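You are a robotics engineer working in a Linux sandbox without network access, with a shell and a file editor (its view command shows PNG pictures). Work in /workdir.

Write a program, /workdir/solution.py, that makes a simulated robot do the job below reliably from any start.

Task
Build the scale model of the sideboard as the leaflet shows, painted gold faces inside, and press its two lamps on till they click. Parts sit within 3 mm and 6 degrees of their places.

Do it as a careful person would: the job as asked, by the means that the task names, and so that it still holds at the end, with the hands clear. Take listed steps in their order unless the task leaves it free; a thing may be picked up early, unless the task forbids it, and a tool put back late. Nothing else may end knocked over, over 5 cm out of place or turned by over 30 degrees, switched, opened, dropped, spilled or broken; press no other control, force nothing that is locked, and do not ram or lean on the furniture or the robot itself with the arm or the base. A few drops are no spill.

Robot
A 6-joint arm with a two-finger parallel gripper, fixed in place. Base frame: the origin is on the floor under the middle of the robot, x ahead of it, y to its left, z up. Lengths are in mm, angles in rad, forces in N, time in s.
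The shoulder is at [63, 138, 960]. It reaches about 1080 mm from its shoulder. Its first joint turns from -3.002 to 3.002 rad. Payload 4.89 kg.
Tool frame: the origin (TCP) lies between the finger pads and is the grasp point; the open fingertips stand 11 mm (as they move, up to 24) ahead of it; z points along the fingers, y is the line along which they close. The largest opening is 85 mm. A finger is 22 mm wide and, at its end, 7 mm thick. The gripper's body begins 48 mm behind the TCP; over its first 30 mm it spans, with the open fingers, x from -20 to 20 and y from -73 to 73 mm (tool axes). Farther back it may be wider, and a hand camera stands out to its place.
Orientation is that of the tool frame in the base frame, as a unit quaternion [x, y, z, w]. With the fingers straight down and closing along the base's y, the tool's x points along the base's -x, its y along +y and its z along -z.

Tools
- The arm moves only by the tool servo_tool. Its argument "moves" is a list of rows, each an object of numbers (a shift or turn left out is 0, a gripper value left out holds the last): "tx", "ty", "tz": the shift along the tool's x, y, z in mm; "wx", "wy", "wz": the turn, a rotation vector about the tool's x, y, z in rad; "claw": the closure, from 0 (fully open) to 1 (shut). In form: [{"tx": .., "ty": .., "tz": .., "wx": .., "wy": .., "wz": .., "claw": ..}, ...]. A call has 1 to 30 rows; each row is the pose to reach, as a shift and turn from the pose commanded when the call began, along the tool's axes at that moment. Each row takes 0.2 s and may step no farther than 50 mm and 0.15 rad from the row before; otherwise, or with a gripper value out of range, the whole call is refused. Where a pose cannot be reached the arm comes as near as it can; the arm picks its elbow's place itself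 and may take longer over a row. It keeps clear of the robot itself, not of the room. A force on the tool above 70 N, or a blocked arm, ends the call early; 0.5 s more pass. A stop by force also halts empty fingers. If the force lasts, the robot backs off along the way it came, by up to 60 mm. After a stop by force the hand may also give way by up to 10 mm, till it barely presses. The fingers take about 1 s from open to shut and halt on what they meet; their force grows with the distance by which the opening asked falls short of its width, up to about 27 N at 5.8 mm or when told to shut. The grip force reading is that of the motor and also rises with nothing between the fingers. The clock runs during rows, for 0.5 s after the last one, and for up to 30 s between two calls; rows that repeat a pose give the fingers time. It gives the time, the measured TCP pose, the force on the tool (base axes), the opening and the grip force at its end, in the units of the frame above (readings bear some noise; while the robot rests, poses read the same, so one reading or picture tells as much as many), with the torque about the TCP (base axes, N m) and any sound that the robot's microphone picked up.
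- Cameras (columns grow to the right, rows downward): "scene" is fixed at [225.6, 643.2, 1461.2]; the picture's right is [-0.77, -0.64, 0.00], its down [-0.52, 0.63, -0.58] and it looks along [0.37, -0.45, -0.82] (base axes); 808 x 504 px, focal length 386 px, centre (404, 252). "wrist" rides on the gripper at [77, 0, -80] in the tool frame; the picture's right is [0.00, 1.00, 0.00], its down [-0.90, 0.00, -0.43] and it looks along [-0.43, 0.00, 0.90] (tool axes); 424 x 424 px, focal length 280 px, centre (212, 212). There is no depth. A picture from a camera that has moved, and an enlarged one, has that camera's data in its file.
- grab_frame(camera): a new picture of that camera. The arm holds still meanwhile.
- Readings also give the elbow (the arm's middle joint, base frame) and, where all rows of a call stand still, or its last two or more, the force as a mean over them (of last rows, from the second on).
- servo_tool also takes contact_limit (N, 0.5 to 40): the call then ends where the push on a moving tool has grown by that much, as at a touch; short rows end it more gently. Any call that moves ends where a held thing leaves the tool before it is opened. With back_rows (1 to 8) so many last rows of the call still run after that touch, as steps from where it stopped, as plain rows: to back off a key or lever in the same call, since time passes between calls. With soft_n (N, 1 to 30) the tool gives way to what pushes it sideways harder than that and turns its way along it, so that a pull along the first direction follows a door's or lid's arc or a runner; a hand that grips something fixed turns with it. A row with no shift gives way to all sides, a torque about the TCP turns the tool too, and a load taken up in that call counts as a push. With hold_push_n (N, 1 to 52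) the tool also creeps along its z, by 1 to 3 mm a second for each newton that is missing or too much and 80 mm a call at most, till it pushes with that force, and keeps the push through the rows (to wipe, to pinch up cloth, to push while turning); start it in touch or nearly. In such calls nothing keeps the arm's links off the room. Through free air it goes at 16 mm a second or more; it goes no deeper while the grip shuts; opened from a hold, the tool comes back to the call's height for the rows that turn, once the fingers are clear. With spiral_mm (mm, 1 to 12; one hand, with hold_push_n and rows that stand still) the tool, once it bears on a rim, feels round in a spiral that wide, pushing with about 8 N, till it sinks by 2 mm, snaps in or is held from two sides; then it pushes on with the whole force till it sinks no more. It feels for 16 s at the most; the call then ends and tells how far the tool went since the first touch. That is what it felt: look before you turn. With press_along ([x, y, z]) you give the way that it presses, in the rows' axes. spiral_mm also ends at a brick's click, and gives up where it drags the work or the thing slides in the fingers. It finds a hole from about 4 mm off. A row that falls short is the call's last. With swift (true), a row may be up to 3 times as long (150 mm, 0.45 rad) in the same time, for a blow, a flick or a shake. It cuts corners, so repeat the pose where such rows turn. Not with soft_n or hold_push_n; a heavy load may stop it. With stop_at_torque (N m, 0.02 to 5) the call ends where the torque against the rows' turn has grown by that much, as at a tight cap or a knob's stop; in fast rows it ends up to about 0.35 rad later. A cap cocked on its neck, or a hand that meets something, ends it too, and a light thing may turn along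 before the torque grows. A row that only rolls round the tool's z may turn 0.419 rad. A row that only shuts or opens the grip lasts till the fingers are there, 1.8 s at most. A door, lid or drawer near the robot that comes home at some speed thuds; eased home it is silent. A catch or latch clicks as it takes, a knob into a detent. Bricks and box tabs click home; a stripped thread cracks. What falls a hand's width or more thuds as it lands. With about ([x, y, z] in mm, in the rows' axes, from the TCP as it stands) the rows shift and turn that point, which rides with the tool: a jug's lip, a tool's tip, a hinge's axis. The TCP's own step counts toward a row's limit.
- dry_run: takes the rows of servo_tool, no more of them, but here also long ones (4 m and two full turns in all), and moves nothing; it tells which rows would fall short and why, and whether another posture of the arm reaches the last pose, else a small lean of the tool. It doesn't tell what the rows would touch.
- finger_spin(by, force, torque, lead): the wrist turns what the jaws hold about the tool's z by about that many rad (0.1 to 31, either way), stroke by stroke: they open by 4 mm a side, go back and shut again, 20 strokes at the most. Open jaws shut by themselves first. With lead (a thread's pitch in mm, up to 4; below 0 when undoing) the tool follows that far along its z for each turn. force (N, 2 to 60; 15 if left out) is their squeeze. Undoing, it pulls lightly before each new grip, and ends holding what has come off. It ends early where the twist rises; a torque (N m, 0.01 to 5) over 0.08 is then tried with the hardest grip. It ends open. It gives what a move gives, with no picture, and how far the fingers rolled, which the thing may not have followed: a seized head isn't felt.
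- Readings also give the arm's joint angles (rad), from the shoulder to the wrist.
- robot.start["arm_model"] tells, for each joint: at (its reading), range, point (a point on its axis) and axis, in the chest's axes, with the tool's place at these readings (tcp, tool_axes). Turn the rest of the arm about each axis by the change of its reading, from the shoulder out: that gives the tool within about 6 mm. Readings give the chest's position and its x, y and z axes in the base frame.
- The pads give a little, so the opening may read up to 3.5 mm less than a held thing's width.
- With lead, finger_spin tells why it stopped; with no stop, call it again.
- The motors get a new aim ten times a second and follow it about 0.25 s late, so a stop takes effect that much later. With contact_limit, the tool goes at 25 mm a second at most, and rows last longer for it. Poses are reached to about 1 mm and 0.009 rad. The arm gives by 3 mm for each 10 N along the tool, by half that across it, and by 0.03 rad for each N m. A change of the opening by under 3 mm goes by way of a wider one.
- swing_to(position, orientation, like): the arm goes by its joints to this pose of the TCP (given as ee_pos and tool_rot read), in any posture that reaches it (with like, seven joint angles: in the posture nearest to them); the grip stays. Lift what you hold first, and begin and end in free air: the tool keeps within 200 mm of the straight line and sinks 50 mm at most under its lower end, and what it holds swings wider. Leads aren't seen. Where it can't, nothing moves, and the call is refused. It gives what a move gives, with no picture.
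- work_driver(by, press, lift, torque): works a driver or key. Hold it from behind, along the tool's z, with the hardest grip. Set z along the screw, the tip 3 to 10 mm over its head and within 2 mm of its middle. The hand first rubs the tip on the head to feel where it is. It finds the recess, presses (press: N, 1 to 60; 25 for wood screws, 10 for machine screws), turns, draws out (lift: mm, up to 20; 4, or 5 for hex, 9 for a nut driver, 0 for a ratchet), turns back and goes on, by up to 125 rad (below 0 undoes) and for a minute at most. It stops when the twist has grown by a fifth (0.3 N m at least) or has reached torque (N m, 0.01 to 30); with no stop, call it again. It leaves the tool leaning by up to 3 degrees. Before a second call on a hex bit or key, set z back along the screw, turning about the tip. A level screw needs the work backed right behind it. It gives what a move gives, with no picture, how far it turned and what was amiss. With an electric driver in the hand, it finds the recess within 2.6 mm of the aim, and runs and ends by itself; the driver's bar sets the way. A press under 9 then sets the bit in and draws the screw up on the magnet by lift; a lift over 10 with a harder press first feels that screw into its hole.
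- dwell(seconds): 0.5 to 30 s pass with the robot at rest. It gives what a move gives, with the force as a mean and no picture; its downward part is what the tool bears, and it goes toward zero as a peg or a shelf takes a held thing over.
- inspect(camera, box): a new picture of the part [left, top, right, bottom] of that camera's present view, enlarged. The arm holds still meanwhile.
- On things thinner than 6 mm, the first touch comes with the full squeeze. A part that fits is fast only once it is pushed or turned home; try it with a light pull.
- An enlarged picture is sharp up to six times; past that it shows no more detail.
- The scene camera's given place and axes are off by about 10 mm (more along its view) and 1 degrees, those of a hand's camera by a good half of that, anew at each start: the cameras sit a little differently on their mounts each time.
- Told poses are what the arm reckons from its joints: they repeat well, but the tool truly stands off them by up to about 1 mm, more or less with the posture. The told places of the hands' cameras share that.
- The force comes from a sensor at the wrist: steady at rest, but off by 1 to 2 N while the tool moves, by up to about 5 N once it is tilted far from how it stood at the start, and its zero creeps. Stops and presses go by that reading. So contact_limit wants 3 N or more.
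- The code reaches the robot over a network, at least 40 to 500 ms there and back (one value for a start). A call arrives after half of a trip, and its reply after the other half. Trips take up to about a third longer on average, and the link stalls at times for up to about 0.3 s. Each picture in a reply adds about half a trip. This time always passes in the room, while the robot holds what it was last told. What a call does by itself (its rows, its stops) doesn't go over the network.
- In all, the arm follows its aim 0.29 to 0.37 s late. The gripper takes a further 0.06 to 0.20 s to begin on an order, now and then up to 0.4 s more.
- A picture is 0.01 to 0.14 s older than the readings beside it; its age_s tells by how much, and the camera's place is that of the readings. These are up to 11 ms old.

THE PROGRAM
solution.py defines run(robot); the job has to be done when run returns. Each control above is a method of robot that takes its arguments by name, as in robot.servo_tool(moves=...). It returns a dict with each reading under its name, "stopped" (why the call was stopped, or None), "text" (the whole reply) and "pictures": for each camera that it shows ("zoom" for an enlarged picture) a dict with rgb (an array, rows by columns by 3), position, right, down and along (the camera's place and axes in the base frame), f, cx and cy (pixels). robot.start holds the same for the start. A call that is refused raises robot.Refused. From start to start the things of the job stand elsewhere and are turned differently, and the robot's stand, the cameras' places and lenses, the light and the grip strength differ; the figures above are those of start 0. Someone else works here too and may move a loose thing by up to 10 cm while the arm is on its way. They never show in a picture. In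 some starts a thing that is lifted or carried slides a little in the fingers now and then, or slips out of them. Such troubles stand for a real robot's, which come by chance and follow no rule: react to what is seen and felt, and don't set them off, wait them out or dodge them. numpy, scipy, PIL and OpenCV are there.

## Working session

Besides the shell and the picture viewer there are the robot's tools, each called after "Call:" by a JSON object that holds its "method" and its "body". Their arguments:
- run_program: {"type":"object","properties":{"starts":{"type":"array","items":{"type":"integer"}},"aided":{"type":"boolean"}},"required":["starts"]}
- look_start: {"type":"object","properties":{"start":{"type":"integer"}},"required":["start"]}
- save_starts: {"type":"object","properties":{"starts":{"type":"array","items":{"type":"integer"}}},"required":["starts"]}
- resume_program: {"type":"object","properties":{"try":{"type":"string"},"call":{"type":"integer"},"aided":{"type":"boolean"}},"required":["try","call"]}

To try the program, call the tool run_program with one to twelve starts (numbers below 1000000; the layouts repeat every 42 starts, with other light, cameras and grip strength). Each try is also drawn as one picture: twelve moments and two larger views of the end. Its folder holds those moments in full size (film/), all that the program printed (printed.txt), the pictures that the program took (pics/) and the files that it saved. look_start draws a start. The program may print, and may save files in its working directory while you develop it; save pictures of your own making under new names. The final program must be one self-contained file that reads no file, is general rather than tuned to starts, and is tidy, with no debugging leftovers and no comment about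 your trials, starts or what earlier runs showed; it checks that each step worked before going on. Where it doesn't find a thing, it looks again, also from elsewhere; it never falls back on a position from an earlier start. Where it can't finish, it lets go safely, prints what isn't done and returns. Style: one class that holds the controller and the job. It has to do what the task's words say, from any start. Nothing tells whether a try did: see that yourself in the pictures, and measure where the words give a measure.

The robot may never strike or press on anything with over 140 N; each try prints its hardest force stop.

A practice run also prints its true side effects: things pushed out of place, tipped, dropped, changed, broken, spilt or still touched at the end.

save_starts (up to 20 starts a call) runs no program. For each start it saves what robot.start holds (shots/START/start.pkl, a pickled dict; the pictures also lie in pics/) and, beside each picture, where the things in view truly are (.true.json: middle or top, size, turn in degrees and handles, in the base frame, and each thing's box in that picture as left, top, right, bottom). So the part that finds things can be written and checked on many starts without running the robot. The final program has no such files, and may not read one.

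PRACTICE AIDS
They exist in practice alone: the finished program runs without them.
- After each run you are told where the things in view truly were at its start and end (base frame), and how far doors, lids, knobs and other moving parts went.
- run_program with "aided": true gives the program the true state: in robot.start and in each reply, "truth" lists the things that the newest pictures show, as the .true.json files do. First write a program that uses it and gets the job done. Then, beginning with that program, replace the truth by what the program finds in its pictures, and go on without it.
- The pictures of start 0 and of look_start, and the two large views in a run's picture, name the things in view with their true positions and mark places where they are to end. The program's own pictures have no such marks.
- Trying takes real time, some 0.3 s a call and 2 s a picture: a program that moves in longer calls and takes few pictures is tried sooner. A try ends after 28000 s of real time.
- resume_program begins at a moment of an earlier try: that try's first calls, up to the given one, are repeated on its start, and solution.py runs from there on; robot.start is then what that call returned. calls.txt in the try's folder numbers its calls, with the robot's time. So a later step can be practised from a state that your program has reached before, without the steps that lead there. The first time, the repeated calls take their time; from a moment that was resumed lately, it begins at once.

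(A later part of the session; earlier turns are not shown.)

```bash
cd /workdir && cat src/a_model.py src/b_arm.py
```

```text
"""Builds the scale model of the sideboard from its kit, in the leaflet's order.

Poses are 4 x 4 matrices in the robot's base frame; lengths are in mm. Every thing is a
few boxes. The same boxes serve to find it in the pictures and to keep the hand clear of it.
"""
import functools
import itertools
from types import SimpleNamespace

import cv2
import numpy as np
from scipy.ndimage import gaussian_filter1d
from scipy.optimize import least_squares
from scipy.spatial.transform import Rotation

X, Y, Z = np.eye(3)


def unit(v):
    return v / np.linalg.norm(v, axis=-1, keepdims=True)


def shift(x=0.0, y=0.0, z=0.0):
    pose = np.eye(4)
    pose[:3, 3] = x, y, z
    return pose


def turn(axis, degrees):
    pose = np.eye(4)
    pose[:3, :3] = Rotation.from_rotvec(np.radians(degrees) * axis).as_matrix()
    return pose


def frame(origin, x, z):
    """The pose with this origin and z axis whose x axis is nearest to x."""
    z = unit(z)
    x = unit(x - z * (x @ z))
    return np.vstack([np.column_stack([x, np.cross(z, x), z, origin]), [0, 0, 0, 1]])


def from_twist(twist):
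    """The pose of a shift (mm) and a rotation vector (rad)."""
    pose = shift(*twist[:3])
    pose[:3, :3] = Rotation.from_rotvec(twist[3:]).as_matrix()
    return pose


def to_twist(pose):
    return np.r_[pose[:3, 3], Rotation.from_matrix(pose[:3, :3]).as_rotvec()]


def inv(pose):
    return np.linalg.inv(pose)


def apply(pose, points):
    return np.asarray(points, float) @ pose[:3, :3].T + pose[:3, 3]


def box(xs, ys, zs, pose=np.eye(4)):
    """A box as (pose of its middle, half sizes). A single number stands for -n to n."""
    low, high = np.array([sorted((-s, s) if np.isscalar(s) else s) for s in (xs, ys, zs)], float).T
    return pose @ shift(*(low + high) / 2), (high - low) / 2


def drum(radius, zs):
    """An upright cylinder made of boxes."""
    return [box(0.98 * radius, 0.26 * radius, zs, turn(Z, a)) for a in range(0, 180, 30)]


def panel(width, tab):
    """A panel standing on its shoulder, tab below, gold face to +y."""
    return [box(width / 2, 2.5, (0, PANEL_HEIGHT)), box(tab / 2, 2.5, (-TAB, 0))]


def polygon(corners):
    corners = np.array(corners, float)
    return list(zip(corners, np.roll(corners, -1, 0)))


def rectangle(x, y, half_x, half_y, z):
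    return polygon([(x + i * half_x, y + j * half_y, z) for i, j in ((-1, -1), (1, -1), (1, 1), (-1, 1))])


def circle(radius, z, x=0.0):
    return polygon([(x + radius * np.cos(a), radius * np.sin(a), z) for a in np.radians(np.arange(0, 360, 10))])


def corners_of(pose, half):
    return apply(pose, half * np.array(list(itertools.product((-1, 1), repeat=3))))


def edges_of(boxes):
    pairs = [(i, i + bit) for i in range(8) for bit in (1, 2, 4) if not i & bit]
    return [(corners[i], corners[j]) for corners in itertools.starmap(corners_of, boxes) for i, j in pairs]


# ---- the kit
BENCH_HEIGHT = 740.0
DECK, PANEL_HEIGHT, TAB, LEDGE, RACK = 52.0, 62.0, 10.0, 26.0, 16.0
END_X, SIDE_Y, PEG_X, DOOR_XS = 125.4, 27.4, 93.0, (-96.3, -32.1, 32.1, 96.3)
LIP, PEG, SHADE, SHADE_TOP = 9.0, 7.0, 22.0, 88.0
DOORS = ("left door", "right door")
PANELS = ("divider", "end panel", "back panel") + DOORS
RACKS = ("door rack", "shelf board", "end rack", "back rack")
LEAFLET_LEAN = turn(X, -29.5)
SHAPES = {
    "base": [box(131.5, 33.5, (DECK - 12, DECK)), box(150, 55, (0, 15)), box(105, 25, (15, DECK - 12))],
    "divider": panel(49, 34) + [box(21, 7.5, (LEDGE - 5, LEDGE))],
    "end panel": panel(49, 34) + [box(21, (2.5, 7.5), (LEDGE - 5, LEDGE))],
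    "back panel": panel(256, 200),
    "left door": panel(63, 48) + [box((16, 27), (-4.5, -2.5), (55, 58.7))],
    "right door": panel(63, 48) + [box((-27, -16), (-4.5, -2.5), (55, 58.7))],
    "shelf": [box(59.5, 22.5, (0, 5))],
    "top": [box(129, 30, (0, 5)), box(122, 24, (-LIP, 0))]
           + [box((x - 2.3, x + 2.3), 2.3, (5, 5 + PEG)) for x in (-PEG_X, PEG_X)],
    "lamp": drum(SHADE, (60, SHADE_TOP)) + drum(10, (0, 10)) + [box(4, 4, (10, 60))],
    "door rack": [box(105, 59.5, (0, RACK))],
    "end rack": [box(84.5, 35, (0, RACK))],
    "back rack": [box(134, 18, (0, RACK))],
    "shelf board": [box(89, 64.5, (0, 6))],
    "leaflet": [box(210, (0, 2), (0, 303), LEAFLET_LEAN), box(210, (105, 185), (0, 180))],
    "bench": [box(2000, 2000, (-100, 0))],
}
LINES = {kind: edges_of(boxes) for kind, boxes in SHAPES.items()} | {
    "base": rectangle(0, 0, 150, 55, 15) + rectangle(0, 0, 131.5, 33.5, DECK)
            + rectangle(-62.75, 0, 59.15, 23.6, DECK + 0.3) + rectangle(62.75, 0, 59.15, 23.6, DECK + 0.3),
    "leaflet": polygon(apply(LEAFLET_LEAN, [(-210, 0, 0), (210, 0, 0), (210, 0, 303), (-210, 0, 303)])),
    "lamp": circle(SHADE, SHADE_TOP) + circle(SHADE, 60) + circle(10, 0),
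}
RACK_SLOTS = {"door rack": ("left door", 4, [(33, -40, 0), (-65, -40, 0), (-33, 40, 0), (65, 40, 0)]),
              "end rack": ("end panel", 2, [(-62.5, 0, 90), (0, 0, 90), (62.5, 0, 90)]),
              "back rack": ("back panel", 1, [(0, 0, 0)])}


def spots(xs, ys, zs):
    return np.array(list(itertools.product(*(np.atleast_1d(s) for s in (xs, ys, zs)))), float)


def faces(width, outside):
    xs, zs = np.linspace(-0.35, 0.35, 5) * width, (8, 14, 34, 42, 48)
    return [("gold", spots(xs, 2.5, zs)), (outside, spots(xs, -2.5, zs))]


def lying(width, *paints):
    """How a panel shows from above when it lies on one face or the other."""
    return [(paint, width, PANEL_HEIGHT, 10, turn(X, side) @ shift(0, -np.sign(side) * 2.5, -PANEL_HEIGHT / 2))
            for paint, side in zip(paints, (90, -90))]


# Spots on each thing, and the paint that they show.
PAINTS = {
    "divider": faces(49, "gold") + [("wood", spots((-10, -5, 0, 5, 10), (-2.5, 2.5), (-4, -6)))],
    "end panel": faces(49, "green"),
    "back panel": faces(256, "green"),
    "left door": faces(63, "green") + [("warm", spots((18, 20, 21.5, 23, 25), -4.5, 57))],
    "right door": faces(63, "green") + [("warm", spots((-18, -20, -21.5, -23, -25), -4.5, 57))],
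    "shelf": [("gold", spots(np.linspace(-50, 50, 7), (-15, 0, 15), (0, 5)))],
    "top": [("sheen", spots(np.linspace(-120, 120, 9), (-20, 20), 5))],
    "lamp": [("cream", spots((-12, 0, 12), (-12, 12), SHADE_TOP))],
}
# How each thing shows from above: a patch's paint, length, breadth and height, and the thing's pose from it.
PATCHES = {
    "base": [("warm on green", 244, 47, DECK, shift(z=-DECK))],
    "door rack": [("coloured", 210, 119, RACK, shift(z=-RACK))],
    "end rack": [("coloured", 169, 70, RACK, shift(z=-RACK))],
    "back rack": [("coloured", 268, 50, RACK, shift(0, -7, -RACK))],
    "shelf board": [("coloured", 178, 129, 6, shift(z=-6))],
    "shelf": [("gold", 119, 45, 20, shift(z=-5))],
    "top": [("sheen", 258, 60, LIP + 5, shift(z=-5))],
    "lamp": [("cream", 39, 39, SHADE_TOP, shift(z=-SHADE_TOP))],
    "divider": lying(49, "gold"),
    "end panel": lying(49, "gold", "sheen"),
    "back panel": lying(256, "gold", "sheen"),
    "left door": lying(63, "gold", "sheen"),
    "right door": lying(63, "gold", "sheen"),
}
# The leaflet's steps: each part and its place on the base, whose front is to -y.
STEPS = [("divider", shift(0, 0, DECK) @ turn(Z, 90))]
STEPS += [("end panel", shift(side * END_X, 0, DECK) @ turn(Z, side * 90)) for side in (-1, 1)]
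STEPS += [("shelf", shift(side * END_X / 2, 0, DECK + LEDGE)) for side in (-1, 1)]
STEPS += [("back panel", shift(0, SIDE_Y, DECK) @ turn(Z, 180))]
STEPS += [(kind, shift(x, -SIDE_Y, DECK)) for first, kind in enumerate(DOORS) for x in DOOR_XS[first::2]]
STEPS += [("top", shift(0, 0, DECK + PANEL_HEIGHT))]
STEPS += [("lamp", shift(x, 0, DECK + PANEL_HEIGHT + 5)) for x in (PEG_X, -PEG_X)]
# The way by which a part comes in, as poses from its place; the first is where the hand takes aim.
FROM_OUTSIDE = [shift(0, -8, TAB + 4), shift(0, -0.6, TAB + 4)]
ENTRIES = {"divider": [shift(z=TAB + 5)], "end panel": [shift(z=TAB + 5)], "back panel": FROM_OUTSIDE,
           "left door": FROM_OUTSIDE, "right door": FROM_OUTSIDE, "top": [shift(z=LIP + 5)], "lamp": [shift(z=PEG + 4)],
           "shelf": [shift(z=z) @ turn(Y, tilt) for z, tilt in ((60, 18), (23, 18), (16.5, 12), (10, 6), (4, 0))]}
# The turns about its upright axis that leave a part as it was.
SPINS = {"divider": (0, 180), "shelf": (0, 180), "top": (0, 180), "lamp": tuple(range(0, 360, 45))}


@functools.cache
def outline(kind):
    """Points along the edges that pictures show of a thing, and the edges' directions there."""
    starts, ends = np.array(LINES[kind]).transpose(1, 0, 2)
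    lengths = np.linalg.norm(ends - starts, axis=1)
    counts = np.maximum(np.ceil(lengths * 400 / lengths.sum()), np.clip(lengths // 1.6, 1, 3)).astype(int)
    index = np.repeat(np.arange(len(counts)), counts)
    along = np.concatenate([(np.arange(count) + 0.5) / count for count in counts])
    return starts[index] + along[:, None] * (ends - starts)[index], unit(ends - starts)[index]


# ---- the robot
SHOULDER = np.array([60.0, 0.0, 960.0])
UPPER_ARM, FOREARM, SIDE_OFFSET, WRIST_OFFSET, HAND_LENGTH = 425.0, 392.0, 127.0, 100.0, 242.0
JOINT_LOW = np.array([-2.8, -1.0, 0.3, -0.6, 0.68, -2.95])
JOINT_HIGH = np.array([2.8, 1.7, 2.65, 4.3, 2.46, 2.95])
OPEN, SPARE_WIDTH, STAND_OFF = 85.3, 12.0, 42.0
CAMERA_MOUNT = frame([77.0, 0.0, -79.5], Y, np.array([-0.4303, 0.0, 0.9027]))


def finger_tip(width):
    """How far the fingertips stand ahead of the TCP at this opening."""
    return np.sqrt(57.5 ** 2 - (width / 2 - 5.7) ** 2) - 33.0


def hand_boxes(width):
    """The hand in the tool frame: first the two pads and their backs, then the rest."""
    h, tip = width / 2, finger_tip(width)
    pairs = [(11, (h, h + 7.5), (tip - 38, tip)),
             (7, (h + 7.5, h + 14), (tip - 42, tip - 6.5)),
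             (13.5, (h, h + 33), (tip - 60, tip - 39)),
             (19.5, (min(h + 2, 10), max(h + 34, 58)), (-70, tip - 58)),
             (13.5, (10, 72), (-95, -62))]
    boxes = [box(x, (side * y[0], side * y[1]), z) for x, y, z in pairs for side in (-1, 1)]
    return boxes + [box(20, 43, (-105, -48)), box(36, 36, (-200, -100)), box((-56, -32), 14, (-124, -83)),
                    box((36, 72), 8, (-128, -104)), box((63, 104), 18, (-124, -78))]


@functools.cache
def holds(kind):
    """The ways to grip a part: its width there, the tool's pose in the part's frame, and a cost."""
    def middle(width, point, across, lean, aside=0.0):
        pose = frame(point, np.cross(across, -Z), -Z) @ shift(aside) @ turn(Y, lean)
        return SimpleNamespace(width=width, pose=pose @ shift(z=11 - finger_tip(width)), cost=abs(lean) / 8)

    def corner(width, point, across, lean, inward, cost):
        pose = frame(point, np.cross(across, -Z), -Z) @ turn(Y, lean)
        aside = -11 * np.sign(round(pose[:3, 0] @ inward, 6))
        return SimpleNamespace(width=width, pose=pose @ shift(aside, 0, -finger_tip(width)), cost=cost)

    ways, signs = [], (1, -1)
    if kind in PANELS:
        ways += [middle(5, (PANEL_HEIGHT - 11) * Z, side * Y, lean, 42 * (kind == "back panel"))
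                 for side in signs for lean in (0, 9, -9, 18, -18, 27, -27)]
    if kind in PANELS and kind != "back panel":
        for side, way, lean, height, past in itertools.product(signs, signs, (38, 44, 50, 57, 65, 78, 90, 105, 120),
                                                               (36, 48, 24), (2.5, 0.8, -0.8)):
            inward = side * way * Y
            ways.append(corner(2 * SHAPES[kind][0][1][0], (2.5 + past) * inward + height * Z, side * X, way * lean,
                               inward, 6 + abs(height - 36) / 10 - 0.7 * past))
    if kind == "shelf":
        ways += [corner(45, [x, 0, -past], side * Y, lean, -Z, abs(lean) / 8 + abs(x) / 10 - 0.5 * past)
                 for side in signs for lean in (0, 12, -12, 22, -22) for x in (0, 20, -20) for past in (4, -0.8)]
    if kind == "top":
        ways += [corner(60, [-side * x, 0, 0.8], side * Y, 0, -Z, (40 - x) / 10) for side in signs for x in (40, 0)]
    if kind == "lamp":
        ways += [middle(2 * SHADE, (SHADE_TOP - 14) * Z, apply(turn(Z, spin), Y), lean)
                 for spin in range(0, 360, 15) for lean in (0, 12, -12, 25, -25, 45, -45, 60, -60, 90, -90)]
    return sorted(ways, key=lambda way: way.cost)


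class Trouble(Exception):
    """A step did not work out."""


class SideboardBuilder:
    """Drives the arm, keeps a model of the bench and does the job."""

    def __init__(self, robot):
        self.robot = robot
        self.things = []
        self.held = None
        self.hold = None
        self.grasp = None
        self.mount_error = np.eye(4)
        self.white = {}
        self.random = np.random.default_rng(0)
        self.reading_bias = np.zeros(3)
        self.take_reading(robot.start)
        self.tool = self.measured
        self.bench = self.add("bench", shift(z=BENCH_HEIGHT))
        self.base = None
        self.built = []
        self.slots = []
        self.bare_spots = []

    # ------------------------------------------------------------------ world model

    def add(self, kind, pose):
        thing = SimpleNamespace(kind=kind, pose=pose, sure=False)
        self.things.append(thing)
        return thing

    def of_kind(self, *kinds):
        return [thing for thing in self.things if thing.kind in kinds]

    @staticmethod
    def boxes_of(things):
        return [(thing.pose @ pose, half) for thing in things for pose, half in SHAPES[thing.kind]]

    @staticmethod
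    def middle(thing):
        return apply(thing.pose, SHAPES[thing.kind][0][0][:3, 3])

    def others(self, *left_out):
        return [thing for thing in self.things if all(thing is not other for other in left_out)]

    @staticmethod
    def skin(boxes, spacing):
        """Points all over the surfaces of boxes."""
        points = []
        for pose, half in boxes:
            axes = [np.linspace(-h, h, int(np.ceil(2 * h / spacing)) + 1) for h in half]
            grid = np.stack(np.meshgrid(*axes), -1).reshape(-1, 3)
            points.append(apply(pose, grid[(np.abs(grid) > half - 1e-6).any(1)]))
        return np.concatenate(points)

    @staticmethod
    def distance(points, boxes, enough=40.0):
        """Each point's signed distance to the nearest box, up to `enough`."""
        nearest = np.full(len(points), enough)
        low, high = points.min(0) - enough, points.max(0) + enough
        for pose, half in boxes:
            span = np.abs(pose[:3, :3]) @ half
            if (pose[:3, 3] - span < high).all() and (pose[:3, 3] + span > low).all():
                out = np.abs((points - pose[:3, 3]) @ pose[:3, :3]) - half
                gap = np.sqrt((np.maximum(out, 0) ** 2).sum(1)) + np.minimum(out.max(1), 0)
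                nearest = np.minimum(nearest, gap)
        return nearest

    @functools.cache
    def hand_cloud(self, width):
        """Points of the hand in the tool frame, and the margin that each wants."""
        boxes = hand_boxes(width)
        fine, coarse = self.skin(boxes[:4], 4.5), self.skin(boxes[4:], 12)
        return np.concatenate([fine, coarse]), np.r_[np.zeros(len(fine)), np.full(len(coarse), 5.0)]

    def loaded_cloud(self, width):
        points, margins = self.hand_cloud(round(width))
        if not self.held:
            return points, margins
        load = apply(self.grasp, self.skin(SHAPES[self.held.kind], 5))
        return np.concatenate([points, load]), np.r_[margins, np.zeros(len(load))]

    def clearance(self, tool, cloud, boxes):
        """The least room that the hand and the wrist have at this tool pose."""
        points, margins = cloud
        wrist = tool[:3, 3] - HAND_LENGTH * tool[:3, 2]
        first = self.first_joint(wrist)
        side = np.array([-np.sin(first), np.cos(first), 0])
        second = wrist + WRIST_OFFSET * unit(np.cross(side, tool[:3, 2]))
        housings = np.array([wrist, (wrist + second) / 2, second, second - SIDE_OFFSET * side])
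        return min((self.distance(apply(tool, points), boxes) - margins).min(),
                   self.distance(housings, boxes, 120.0).min() - 75)

    # ------------------------------------------------------------------ kinematics

    @staticmethod
    def first_joint(wrist):
        x, y, _ = wrist - SHOULDER
        return np.arctan2(y, x) - np.arcsin(min(1.0, SIDE_OFFSET / np.hypot(x, y)))

    def joints_for(self, tool):
        """The six joint angles of a tool pose; a stretched arm if it is out of reach."""
        x, z = tool[:3, 0], tool[:3, 2]
        wrist = tool[:3, 3] - HAND_LENGTH * z
        first = self.first_joint(wrist)
        ahead, side = turn(Z, np.degrees(first))[:3, :2].T
        fifth_axis = unit(np.cross(side, z))
        fourth = wrist + WRIST_OFFSET * fifth_axis - SHOULDER
        out, up = fourth @ ahead, fourth[2]
        bend = (out ** 2 + up ** 2 - UPPER_ARM ** 2 - FOREARM ** 2) / (2 * UPPER_ARM * FOREARM)
        elbow = np.arccos(np.clip(bend, -1, 1))
        lean = np.arctan2(out, up) - np.arctan2(FOREARM * np.sin(elbow), UPPER_ARM + FOREARM * np.cos(elbow))
        pitch = np.arctan2(fifth_axis[2], -fifth_axis @ ahead)
        roll = np.arctan2(np.cross(fifth_axis, x) @ z, fifth_axis @ x)
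        return np.array([first, lean, elbow, lean + elbow - pitch, np.arccos(np.clip(z @ side, -1, 1)), roll])

    @staticmethod
    def tool_for(joints):
        q = np.degrees(joints)
        return (shift(*SHOULDER) @ turn(Z, q[0]) @ turn(Y, q[1]) @ shift(0, SIDE_OFFSET, UPPER_ARM)
                @ turn(Y, q[2]) @ shift(z=FOREARM) @ turn(Y, -q[3]) @ shift(WRIST_OFFSET)
                @ turn(X, 90 - q[4]) @ turn(Y, 180) @ turn(Z, q[5]) @ shift(z=HAND_LENGTH))

    def reach_margin(self, *tools):
        """How far (rad) the joints stay inside their comfortable ranges at these poses."""
        joints = np.array([self.joints_for(tool) for tool in tools])
        return np.minimum(joints - JOINT_LOW, JOINT_HIGH - joints).min()

    @staticmethod
    def outward(point):
        """The level direction away from the robot at a point."""
        return unit((point - SHOULDER) * [1, 1, 0])

    # ------------------------------------------------------------------ motion

    def take_reading(self, reading):
        self.reading = reading
        self.width = reading["width"]
        self.measured = shift(*(np.array(reading["ee_pos"]) + self.reading_bias))
        self.measured[:3, :3] = Rotation.from_quat(reading["tool_rot"]).as_matrix()

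    def set_tool(self, tool):
        self.tool = tool
        if self.held:
            self.held.pose = tool @ self.grasp

    def send(self, poses, width=None, **options):
        """One servo call through these poses. Returns why it stopped early, or None."""
        names = ("tx", "ty", "tz", "wx", "wy", "wz")
        rows = [dict(zip(names, map(float, to_twist(inv(self.tool) @ pose)))) for pose in poses]
        if width is not None:
            for row in rows:
                row["claw"] = float(np.clip(1 - width / OPEN, 0, 1))
        self.take_reading(self.robot.servo_tool(moves=rows, **options))
        stopped = self.reading["stopped"]
        if not stopped and "out of reach" in self.reading["text"]:
            stopped = "out of reach"
        astray = np.linalg.norm(self.measured[:3, 3] - poses[-1][:3, 3]) > 4
        self.set_tool(self.measured if stopped or astray else poses[-1])
        if self.held and width is None and self.width < self.hold.width - 3.5:
            self.held.sure, self.held = False, None
            raise Trouble("the part slipped out of the fingers")
        return stopped

    @staticmethod
    def between(start, goal, step, angle=0.11):
        """Evenly spaced poses along the straight way, ending with the goal."""
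        twist = to_twist(inv(start) @ goal)
        count = int(np.ceil(max(np.linalg.norm(twist[:3]) / step, np.linalg.norm(twist[3:]) / angle, 0.1)))
        return [start @ from_twist(twist * i / count) for i in range(1, count + 1)]

    def follow(self, poses, width=None, **options):
        """Runs through closely spaced poses, in as many calls as that takes."""
        while poses:
            turned = [np.linalg.norm(to_twist(inv(self.tool) @ pose)[3:]) > 1.6 for pose in poses[:30]]
            count = turned.index(True) if any(turned) else 30
            first = self.between(self.tool, poses[0], 48, 0.14)
            stopped = self.send(first + poses[1:count + 1 - len(first)], width, **options)
            if stopped:
                return stopped
            poses = poses[max(1, count + 1 - len(first)):]
        return None

    def slide(self, goal, step=25, width=None, **options):
        return self.follow(self.between(self.tool, goal, step), width, **options)

    def feel(self, goal, limit):
        """Slides to the goal in the arm's own smallest steps (1 mm, half a degree) and stops at a touch."""
        steps = np.repeat([1, np.radians(0.5)], 3)
        twist = np.round(to_twist(inv(self.tool) @ goal) / steps) * steps
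        return self.slide(self.tool @ from_twist(twist), 5, contact_limit=limit) if twist.any() else None

    def set_width(self, width):
        self.send([self.tool], width)

    def route(self, start, goal, rise, pull):
        """Up from the start, over by the joints, down to the goal."""
        height = max(start[2, 3], goal[2, 3]) + rise
        corners = [shift(*(Z * (height - pose[2, 3]) - pull * self.outward(pose[:3, 3]))) @ pose
                   for pose in (start, goal)]
        if self.reach_margin(*corners) < -0.05:
            return None
        first, last = (self.joints_for(corner) for corner in corners)
        for count in range(1, 120):
            over = [self.tool_for(first + (last - first) * i / count) for i in range(count + 1)]
            if all(len(self.between(a, b, 40)) == 1 for a, b in zip(over, over[1:])):
                break
        poses = self.between(start, corners[0], 30) + over[1:] + self.between(corners[1], goal, 25)
        return [pose for before, pose in zip([start] + poses, poses) if not np.allclose(before, pose, atol=1e-3)]

    def travel(self, goal, width=None):
        """Takes the hand and its load to the goal along the lowest route with room to spare."""
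        boxes = self.boxes_of(self.others(self.held))
        cloud = self.loaded_cloud(max(self.width, width or 0))
        ends = [(pose[:3, 3], self.clearance(pose, cloud, boxes)) for pose in (self.tool, goal)]
        best, best_spare = None, -np.inf
        for rise, pull in itertools.product((0, 35, 70, 120, 190), (0, 50, 110)):
            poses = self.route(self.tool, goal, rise, pull)
            if poses is None:
                continue
            spare = 0.0
            for before, pose in zip([self.tool] + poses, poses):
                for probe in self.between(before, pose, 20):
                    wanted = min([22] + [room - 2 + 0.15 * np.linalg.norm(probe[:3, 3] - end) for end, room in ends])
                    spare = min(spare, self.clearance(probe, cloud, boxes) - wanted)
                if spare < best_spare:
                    break
            if spare > best_spare:
                best, best_spare = poses, spare
            if spare >= 0:
                break
        if best is None or best_spare < -15:
            raise Trouble("no free way for the hand")
        stopped = self.follow(best or [goal], width)
        if stopped:
            raise Trouble(f"the arm was stopped on its way: {stopped}")
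```

```bash
cd /workdir && cat src/c_eyes.py src/d_fit.py
```

```text
    # ------------------------------------------------------------------ pictures

    def make_view(self, picture, camera):
        told = frame(picture["position"], np.array(picture["right"]), np.array(picture["along"]))
        return SimpleNamespace(rgb=picture["rgb"].astype(np.float32), told=told, camera=camera, width=self.width,
                               f=picture["f"], centre=np.array([picture["cx"], picture["cy"]]) - 0.5)

    def eye(self, view):
        """The camera's true pose for a view."""
        return view.told @ self.mount_error if view.camera == "wrist" else view.told

    @staticmethod
    def project(view, eye, points):
        local = (points - eye[:3, 3]) @ eye[:3, :3]
        return view.centre + view.f * local[..., :2] / np.maximum(local[..., 2:], 1.0)

    def shoot(self, thing=None, border=15):
        """A picture of the hand camera; enlarged round a thing and a border (mm) about it, if one is given."""
        size = self.robot.start["pictures"]["wrist"]["rgb"].shape[0]
        half = size / 2
        if thing is not None:
            points = np.concatenate([corners_of(pose, half + border) for pose, half in self.boxes_of([thing])])
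            whole = self.make_view(self.robot.start["pictures"]["wrist"], "wrist")
            pixels = np.clip(self.project(whole, self.tool @ CAMERA_MOUNT @ self.mount_error, points), 0, size)
            half = np.clip(np.ptp(pixels, axis=0).max() / 2, size / 10, size / 2)
        if half > 0.45 * size:
            picture = self.robot.grab_frame(camera="wrist")["pictures"]["wrist"]
        else:
            middle = np.clip((pixels.min(0) + pixels.max(0)) / 2, half, size - half)
            area = [int(edge) for edge in np.r_[middle - half, middle + half]]
            picture = self.robot.inspect(camera="wrist", box=area)["pictures"]["zoom"]
        view = self.make_view(picture, "wrist")
        self.set_tool(view.told @ inv(CAMERA_MOUNT))
        self.reading_bias = self.tool[:3, 3] - np.array(self.reading["ee_pos"])
        self.measured = self.tool
        return view

    @staticmethod
    def hidden(origin, points, boxes, slack=0.3):
        """Which points lie in or behind a box, seen from the origin."""
        blocked = np.zeros(len(points), bool)
        for pose, half in boxes:
            start = (origin - pose[:3, 3]) @ pose[:3, :3]
            way = (points - origin) @ pose[:3, :3]
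            way[np.abs(way) < 1e-9] = 1e-9
            a, b = (slack - half - start) / way, (half - slack - start) / way
            enter, leave = np.minimum(a, b).max(1), np.maximum(a, b).min(1)
            blocked |= (enter < leave) & (enter < 1) & (leave > 0)
        return blocked

    def hand_in_view(self, view):
        """The boxes of the hand that may cover a part of the picture."""
        if view.camera != "wrist":
            return []
        tool = view.told @ inv(CAMERA_MOUNT)
        return [(tool @ pose, half) for pose, half in hand_boxes(view.width)[:11]]

    def viewpoint(self, target, distance, heading, tilt, rise=8):
        """The tool pose whose camera sees the target from this heading and tilt (degrees off upright).

        The target then lies `rise` degrees above the picture's middle, clear of the fingers.
        """
        along = np.sin(np.radians(tilt)) * heading - np.cos(np.radians(tilt)) * Z
        camera = frame(target - distance * along, np.cross(heading, -Z), along) @ turn(X, -rise)
        return camera @ inv(CAMERA_MOUNT @ self.mount_error)

    def go_to_see(self, target, distance, heading=None, tilt=22, of=None, floor=0):
        """Goes to the free viewpoint nearest to the one asked for, at least `floor` over the bench."""
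        heading = self.outward(target) if heading is None else heading
        boxes = self.boxes_of(self.others(self.held))
        screens = self.boxes_of(self.others(self.held, self.bench, of))
        cloud = self.hand_cloud(OPEN)
        choices = itertools.product((0, 20, -20, 45, -45, 75, -75, 110, -110, 180),
                                    (0, 10, -10, -20, 20, 30, 40), (1, 1.2, 1.5, 1.9))
        for swing, lean, scale in sorted(choices, key=lambda c: abs(c[0]) / 2 + abs(c[1]) + 50 * c[2]):
            tool = self.viewpoint(target, distance * scale, apply(turn(Z, swing), heading), tilt + lean)
            if (tool[2, 3] > BENCH_HEIGHT + floor and self.reach_margin(tool) > 0.05
                    and not self.hidden((tool @ CAMERA_MOUNT)[:3, 3], target[None], screens, 2)[0]
                    and self.clearance(tool, cloud, boxes) > 25):
                return self.travel(tool, OPEN)
        raise Trouble("no place to look from")

    # ------------------------------------------------------------------ finding things by colour

    def colours(self, view):
        """Maps of redness, yellowness and brightness against the bench's grey."""
        if not hasattr(view, "colours"):
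            level = np.log(cv2.GaussianBlur(view.rgb, (0, 0), 0.7) + 8)
            maps = np.dstack([level[..., 0] - level[..., 1], level[..., 1] - level[..., 2], level[..., 1]])
            lit = maps[maps[..., 2] > np.percentile(maps[..., 2], 40)]
            dull = lit[lit[:, 1] < np.percentile(lit[:, 1], 60)]
            grey = np.median(dull, axis=0)
            grey[:2] = self.white.get(view.camera, grey[:2])
            view.grey, view.colours = grey, (maps - grey).astype(np.float32)
        return view.colours

    def paint_map(self, view, paint):
        """How much each pixel looks like a paint, from 0 to 1."""
        def ramp(values, none, full):
            return np.clip((values - none) / (full - none), 0, 1)

        red, yellow, light = cv2.split(self.colours(view))
        warm = ramp(yellow + red, 0.12, 0.26) * ramp(red, 0.0, 0.07)
        gold = warm * ramp(yellow - 2 * red, -0.02, 0.06)
        green = ramp(red, 0.03, -0.04) * ramp(yellow - 2 * red, 0.03, 0.12)
        return {"warm": warm, "gold": gold, "wood": warm - gold, "green": green, "warm on green": warm - green,
                "coloured": np.maximum(warm, green), "sheen": np.maximum(green, ramp(red, -0.01, -0.035)),
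                "cream": ramp(light, 0.05, 0.2) * ramp(yellow, 0.0, 0.035) * ramp(yellow, 0.16, 0.1),
                "bare": ramp(np.abs(light), 0.35, 0.25) * ramp(np.hypot(red, yellow), 0.04, 0.025),
                "paper": ramp(light, 0.02, 0.14) * ramp(np.abs(yellow), 0.06, 0.03)}[paint]

    def likeness(self, thing, views):
        """How well the paints that the views show on a thing agree with its kind, from 0 to 1."""
        shares = []
        for paint, points in PAINTS.get(thing.kind, []):
            values = []
            for view in views:
                shown = apply(thing.pose, points[self.in_sight(view, thing, points)])
                columns, rows = np.round(self.project(view, self.eye(view), shown)).astype(int).T
                values.extend(self.paint_map(view, paint)[rows, columns] if len(shown) else [])
            if len(values) > 2:
                shares.append(np.mean(values))
        return float(np.mean(shares)) if shares else 1.0

    def plan_view(self, views, paint, grid, height, without=()):
        """A paint's map of the level plane at this height over the bench, as the views agree on it."""
        points = np.dstack([grid[0], grid[1], np.full(grid[0].shape, self.bench.pose[2, 3] + height)])
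        layers = []
        for view in views:
            eye = self.eye(view)
            picture = self.paint_map(view, paint).copy()
            cover = np.zeros(picture.shape, np.uint8)
            for pose, half in self.hand_in_view(view) + self.boxes_of(without):
                corners = np.clip(self.project(view, eye, corners_of(pose, half + 2)), -9000, 9000)
                cv2.fillConvexPoly(cover, cv2.convexHull(corners.astype(np.int32)), 1)
            picture[cover > 0] = np.nan
            pixels = self.project(view, eye, points).astype(np.float32)
            layers.append(cv2.remap(picture, pixels[..., 0], pixels[..., 1], cv2.INTER_LINEAR, borderValue=np.nan))
        layers = np.sort(layers, axis=0)
        seen = np.isfinite(layers).sum(0)
        return np.take_along_axis(layers, (np.maximum(seen - 1, 0) // 2)[None], 0)[0]

    @staticmethod
    def match_patch(plan, grid, length, breadth, count):
        """The poses of the best patches of this size in a plan view that have less paint all round them."""
        cell, ring = grid[0][0, 1] - grid[0][0, 0], max(10, breadth / 8)
        seen = np.isfinite(plan).astype(np.float32)
        plan = np.nan_to_num(plan).astype(np.float32)
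        reach = int(np.hypot(length / 2 + ring, breadth / 2 + ring) / cell) + 1
        dx, dy = np.meshgrid(*[np.arange(-reach, reach + 1) * cell] * 2)
        yaws, scores = np.arange(0, 180, 4 if length > 150 else 9), []
        for c, s in zip(np.cos(np.radians(yaws)), np.sin(np.radians(yaws))):
            x, y = np.abs(c * dx + s * dy) - length / 2, np.abs(c * dy - s * dx) - breadth / 2
            zones = [(x < 0) & (y < 0), (x > 0) & (x < ring) & (y < 0), (y > 0) & (y < ring) & (x < 0)]
            kernels = [(zone / zone.sum()).astype(np.float32) for zone in zones]
            inside, ends, sides = (cv2.filter2D(plan, -1, k, borderType=cv2.BORDER_CONSTANT)
                                   / np.maximum(cv2.filter2D(seen, -1, k, borderType=cv2.BORDER_CONSTANT), 0.7)
                                   for k in kernels)
            scores.append(inside - (ends + sides) / 2)
        scores, found = np.array(scores), []
        while len(found) < count and scores.max() > 0.2:
            layer, row, column = np.unravel_index(np.argmax(scores), scores.shape)
            found.append(shift(grid[0][row, column], grid[1][row, column]) @ turn(Z, yaws[layer]))
            near = np.hypot(grid[0] - grid[0][row, column], grid[1] - grid[1][row, column]) < 0.6 * breadth
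            alike = np.abs((yaws - yaws[layer] + 90) % 180 - 90) < (50 if length != breadth else 180)
            scores[alike[:, None, None] & near] = 0
        return found

    @staticmethod
    def grid_round(middle, half, cell):
        steps = np.arange(-half, half + cell / 2, cell)
        return np.meshgrid(middle[0] + steps, middle[1] + steps)

    # ------------------------------------------------------------------ fitting things to their edges

    @staticmethod
    def edge_maps(view, blur):
        """For twelve directions, how surely an edge runs through each pixel, smeared by `blur` pixels."""
        if not hasattr(view, "edges"):
            smooth = cv2.GaussianBlur(view.rgb, (0, 0), 0.9)
            light = smooth.mean(2, keepdims=True) + 50
            gx, gy = (cv2.Sobel(smooth, -1, i, 1 - i) / (8 * light) for i in (1, 0))
            xx, xy, yy = (gx * gx).sum(2), (gx * gy).sum(2), (gy * gy).sum(2)
            ceiling = cv2.dilate(xx + yy, np.ones((3, 3))) + 4 * np.median(xx + yy) + 0.018 ** 2
            angles = np.radians(np.arange(12, dtype=np.float32) * 15)
            across = [xx * np.cos(a) ** 2 + xy * np.sin(2 * a) + yy * np.sin(a) ** 2 for a in angles]
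            view.edges = {0: np.dstack([np.maximum(6 * power - 5 * (xx + yy), 0) / ceiling for power in across])}
        if blur not in view.edges:
            view.edges[blur] = cv2.GaussianBlur(view.edges[0], (0, 0), blur)
        return view.edges[blur]

    def in_sight(self, view, thing, points):
        """Which of these points of a thing a view shows."""
        eye, world = self.eye(view), apply(thing.pose, points)
        pixels = self.project(view, eye, world)
        shown = ((pixels > 3) & (pixels < np.array(view.rgb.shape[1::-1]) - 4)).all(1)
        shown &= (world - eye[:3, 3]) @ eye[:3, 2] > 20
        for boxes, slack in ((self.boxes_of([thing]), 0.3), (self.boxes_of(self.others(thing)), 1.0),
                             (self.hand_in_view(view), -0.3)):
            shown[shown] = ~self.hidden(eye[:3, 3], world[shown], boxes, slack)
        return shown

    def seen_edges(self, view, thing):
        """The thing's edge points that a view shows, their pixels and the edges' normals there."""
        points, directions = outline(thing.kind)
        shown = self.in_sight(view, thing, points)
        points, directions = points[shown], directions[shown]
        here, there = (self.project(view, self.eye(view), apply(thing.pose, p)) for p in (points, points + directions))
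        return points, here, unit(there - here + 1e-9)[:, ::-1] * [-1, 1]

    def edge_offsets(self, view, pixels, normals, reach):
        """How far along its normal the nearest clear edge is from each pixel; NaN where there is none."""
        steps = np.arange(-reach - 1.5, reach + 1.6, 0.25)
        spots = pixels[:, None] + steps[:, None] * normals[:, None]
        sideways = (normals[:, ::-1] * [-1, 1])[:, None]
        profile = np.mean([cv2.remap(view.rgb, (spots + aside * sideways).astype(np.float32), None, cv2.INTER_LINEAR,
                                     borderMode=cv2.BORDER_REPLICATE) for aside in (-2, -1, 0, 1, 2)], axis=0)
        slope = 4 * np.linalg.norm(gaussian_filter1d(profile, 2.5, axis=1, order=1, mode="nearest"), axis=2)
        before, middle, after = slope[:, 5:-7], slope[:, 6:-6], slope[:, 7:-5]
        steps = steps[6:-6]
        clear = (middle >= before) & (middle > after) & (middle > 0.016 * (profile.mean((1, 2))[:, None] + 50))
        best = np.argmax(clear * np.sqrt(middle) * np.exp(-(steps / reach) ** 2), axis=1)
        before, middle, after, clear = (a[np.arange(len(best)), best] for a in (before, middle, after, clear))
        nudge = 0.125 * (before - after) / np.minimum(before - 2 * middle + after, -1e-6)
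        return np.where(clear, steps[best] + nudge, np.nan)

    def agreement(self, things, views):
        """The share of these things' edges in sight that the pictures bear out."""
        scores = [np.zeros(12)]
        for view, thing in itertools.product(views, things):
            _, pixels, normals = self.seen_edges(view, thing)
            columns, rows = np.round(pixels).astype(int).T
            scores.append(np.minimum(self.edge_maps(view, 0)[rows, columns, self.direction_bin(normals)] / 0.5, 1))
        return float(np.concatenate(scores).mean())

    @staticmethod
    def direction_bin(normals):
        return np.round(np.degrees(np.arctan2(normals[..., 1], normals[..., 0])) / 15).astype(int) % 12

    def scan(self, things, views, spread, about, tries):
        """The twist, in units of the spread, at which the things' edges lie best on those in the pictures."""
        sights = []
        for view, thing in itertools.product(views, things):
            points, _, normals = self.seen_edges(view, thing)
            if len(points):
                some = np.linspace(0, len(points) - 1, min(len(points), 40 + 120 // len(views))).astype(int)
                sights.append((view, apply(inv(about) @ thing.pose, points[some]), self.direction_bin(normals[some])))
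        guesses = self.random.uniform(-1, 1, (tries, 6))
        guesses[0] = 0
        for scatter in (0.15, 0.09, 0.05, 0.03, 0.02):
            twists = guesses * spread
            turns = Rotation.from_rotvec(twists[:, 3:]).as_matrix().transpose(0, 2, 1)
            scores = np.zeros(len(guesses))
            for view, points, bins in sights:
                eye = inv(about) @ self.eye(view)
                pixels = self.project(view, eye, points @ turns + twists[:, None, :3])
                smear = scatter * spread[:3].max() * view.f / np.linalg.norm(eye[:3, 3])
                maps = self.edge_maps(view, 0.7 * 2 ** int(np.clip(np.log2(smear + 1e-9), 0, 3)))
                pixels = np.clip(np.round(pixels), 0, np.array(maps.shape[1::-1]) - 1).astype(int)
                scores += maps[pixels[..., 1], pixels[..., 0], bins].sum(1)
            elite = guesses[np.argsort(-scores * (1 - 0.02 * (guesses ** 2).sum(1)))[:tries // 40]]
            brood = np.repeat(elite, 14, axis=0)
            guesses = np.vstack([elite, np.clip(brood + self.random.normal(0, scatter, brood.shape), -1, 1)])
        return guesses[0]

    def fit(self, things, views, spread, about=None, tries=1600, mount_spread=None):
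        """Moves things as one onto their edges in the pictures and returns how well they then agree.

        The spread tells how far off they may be: three shifts (mm) and three turns (degrees) in the
        frame `about`. With a mount_spread, the hand camera's error is fitted along with them.
        """
        if about is None:
            about = frame(self.middle(things[0]), things[0].pose[:3, 0] + 1e-6 * Y, Z)
        spread = np.r_[spread, [] if mount_spread is None else mount_spread]
        spread = spread * np.resize(np.repeat([1, np.pi / 180], 3), len(spread))
        starts, mount = [inv(about) @ thing.pose for thing in things], self.mount_error
        guess = np.zeros(len(spread))

        def move(scaled):
            twists = scaled * spread
            moved = about @ from_twist(twists[:6])
            for thing, start in zip(things, starts):
                thing.pose = moved @ start
            if mount_spread is not None:
                self.mount_error = mount @ from_twist(twists[6:])

        def misses(scaled, sights):
            move(scaled)
            return np.concatenate([((self.project(view, self.eye(view), apply(thing.pose, points)) - found)
                                    * normals).sum(1) for view, thing, points, found, normals in sights])

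        if tries:
            guess[:6] = self.scan(things, views, spread[:6], about, tries)
        for reach in (3, 2.5, 2, 1.5, 1.5):
            move(guess)
            sights = []
            for view, thing in itertools.product(views, things):
                points, pixels, normals = self.seen_edges(view, thing)
                if len(points):
                    offsets = self.edge_offsets(view, pixels, normals, reach)
                    ok = np.isfinite(offsets)
                    sights.append((view, thing, points[ok], (pixels + offsets[:, None] * normals)[ok], normals[ok]))
            if not sights:
                break
            miss = misses(guess, sights)
            slopes = np.column_stack([(misses(guess + step, sights) - miss) / 0.01 for step in 0.01 * np.eye(len(guess))])
            step = np.zeros(len(guess))
            for _ in range(4):
                weighted = slopes.T / (1 + ((miss + slopes @ step) / (reach / 3)) ** 2)
                step = -np.linalg.solve(weighted @ slopes + 6 * np.eye(len(guess)), weighted @ miss + 6 * guess)
            guess += step
        move(guess)
        return self.agreement(things, views)
```

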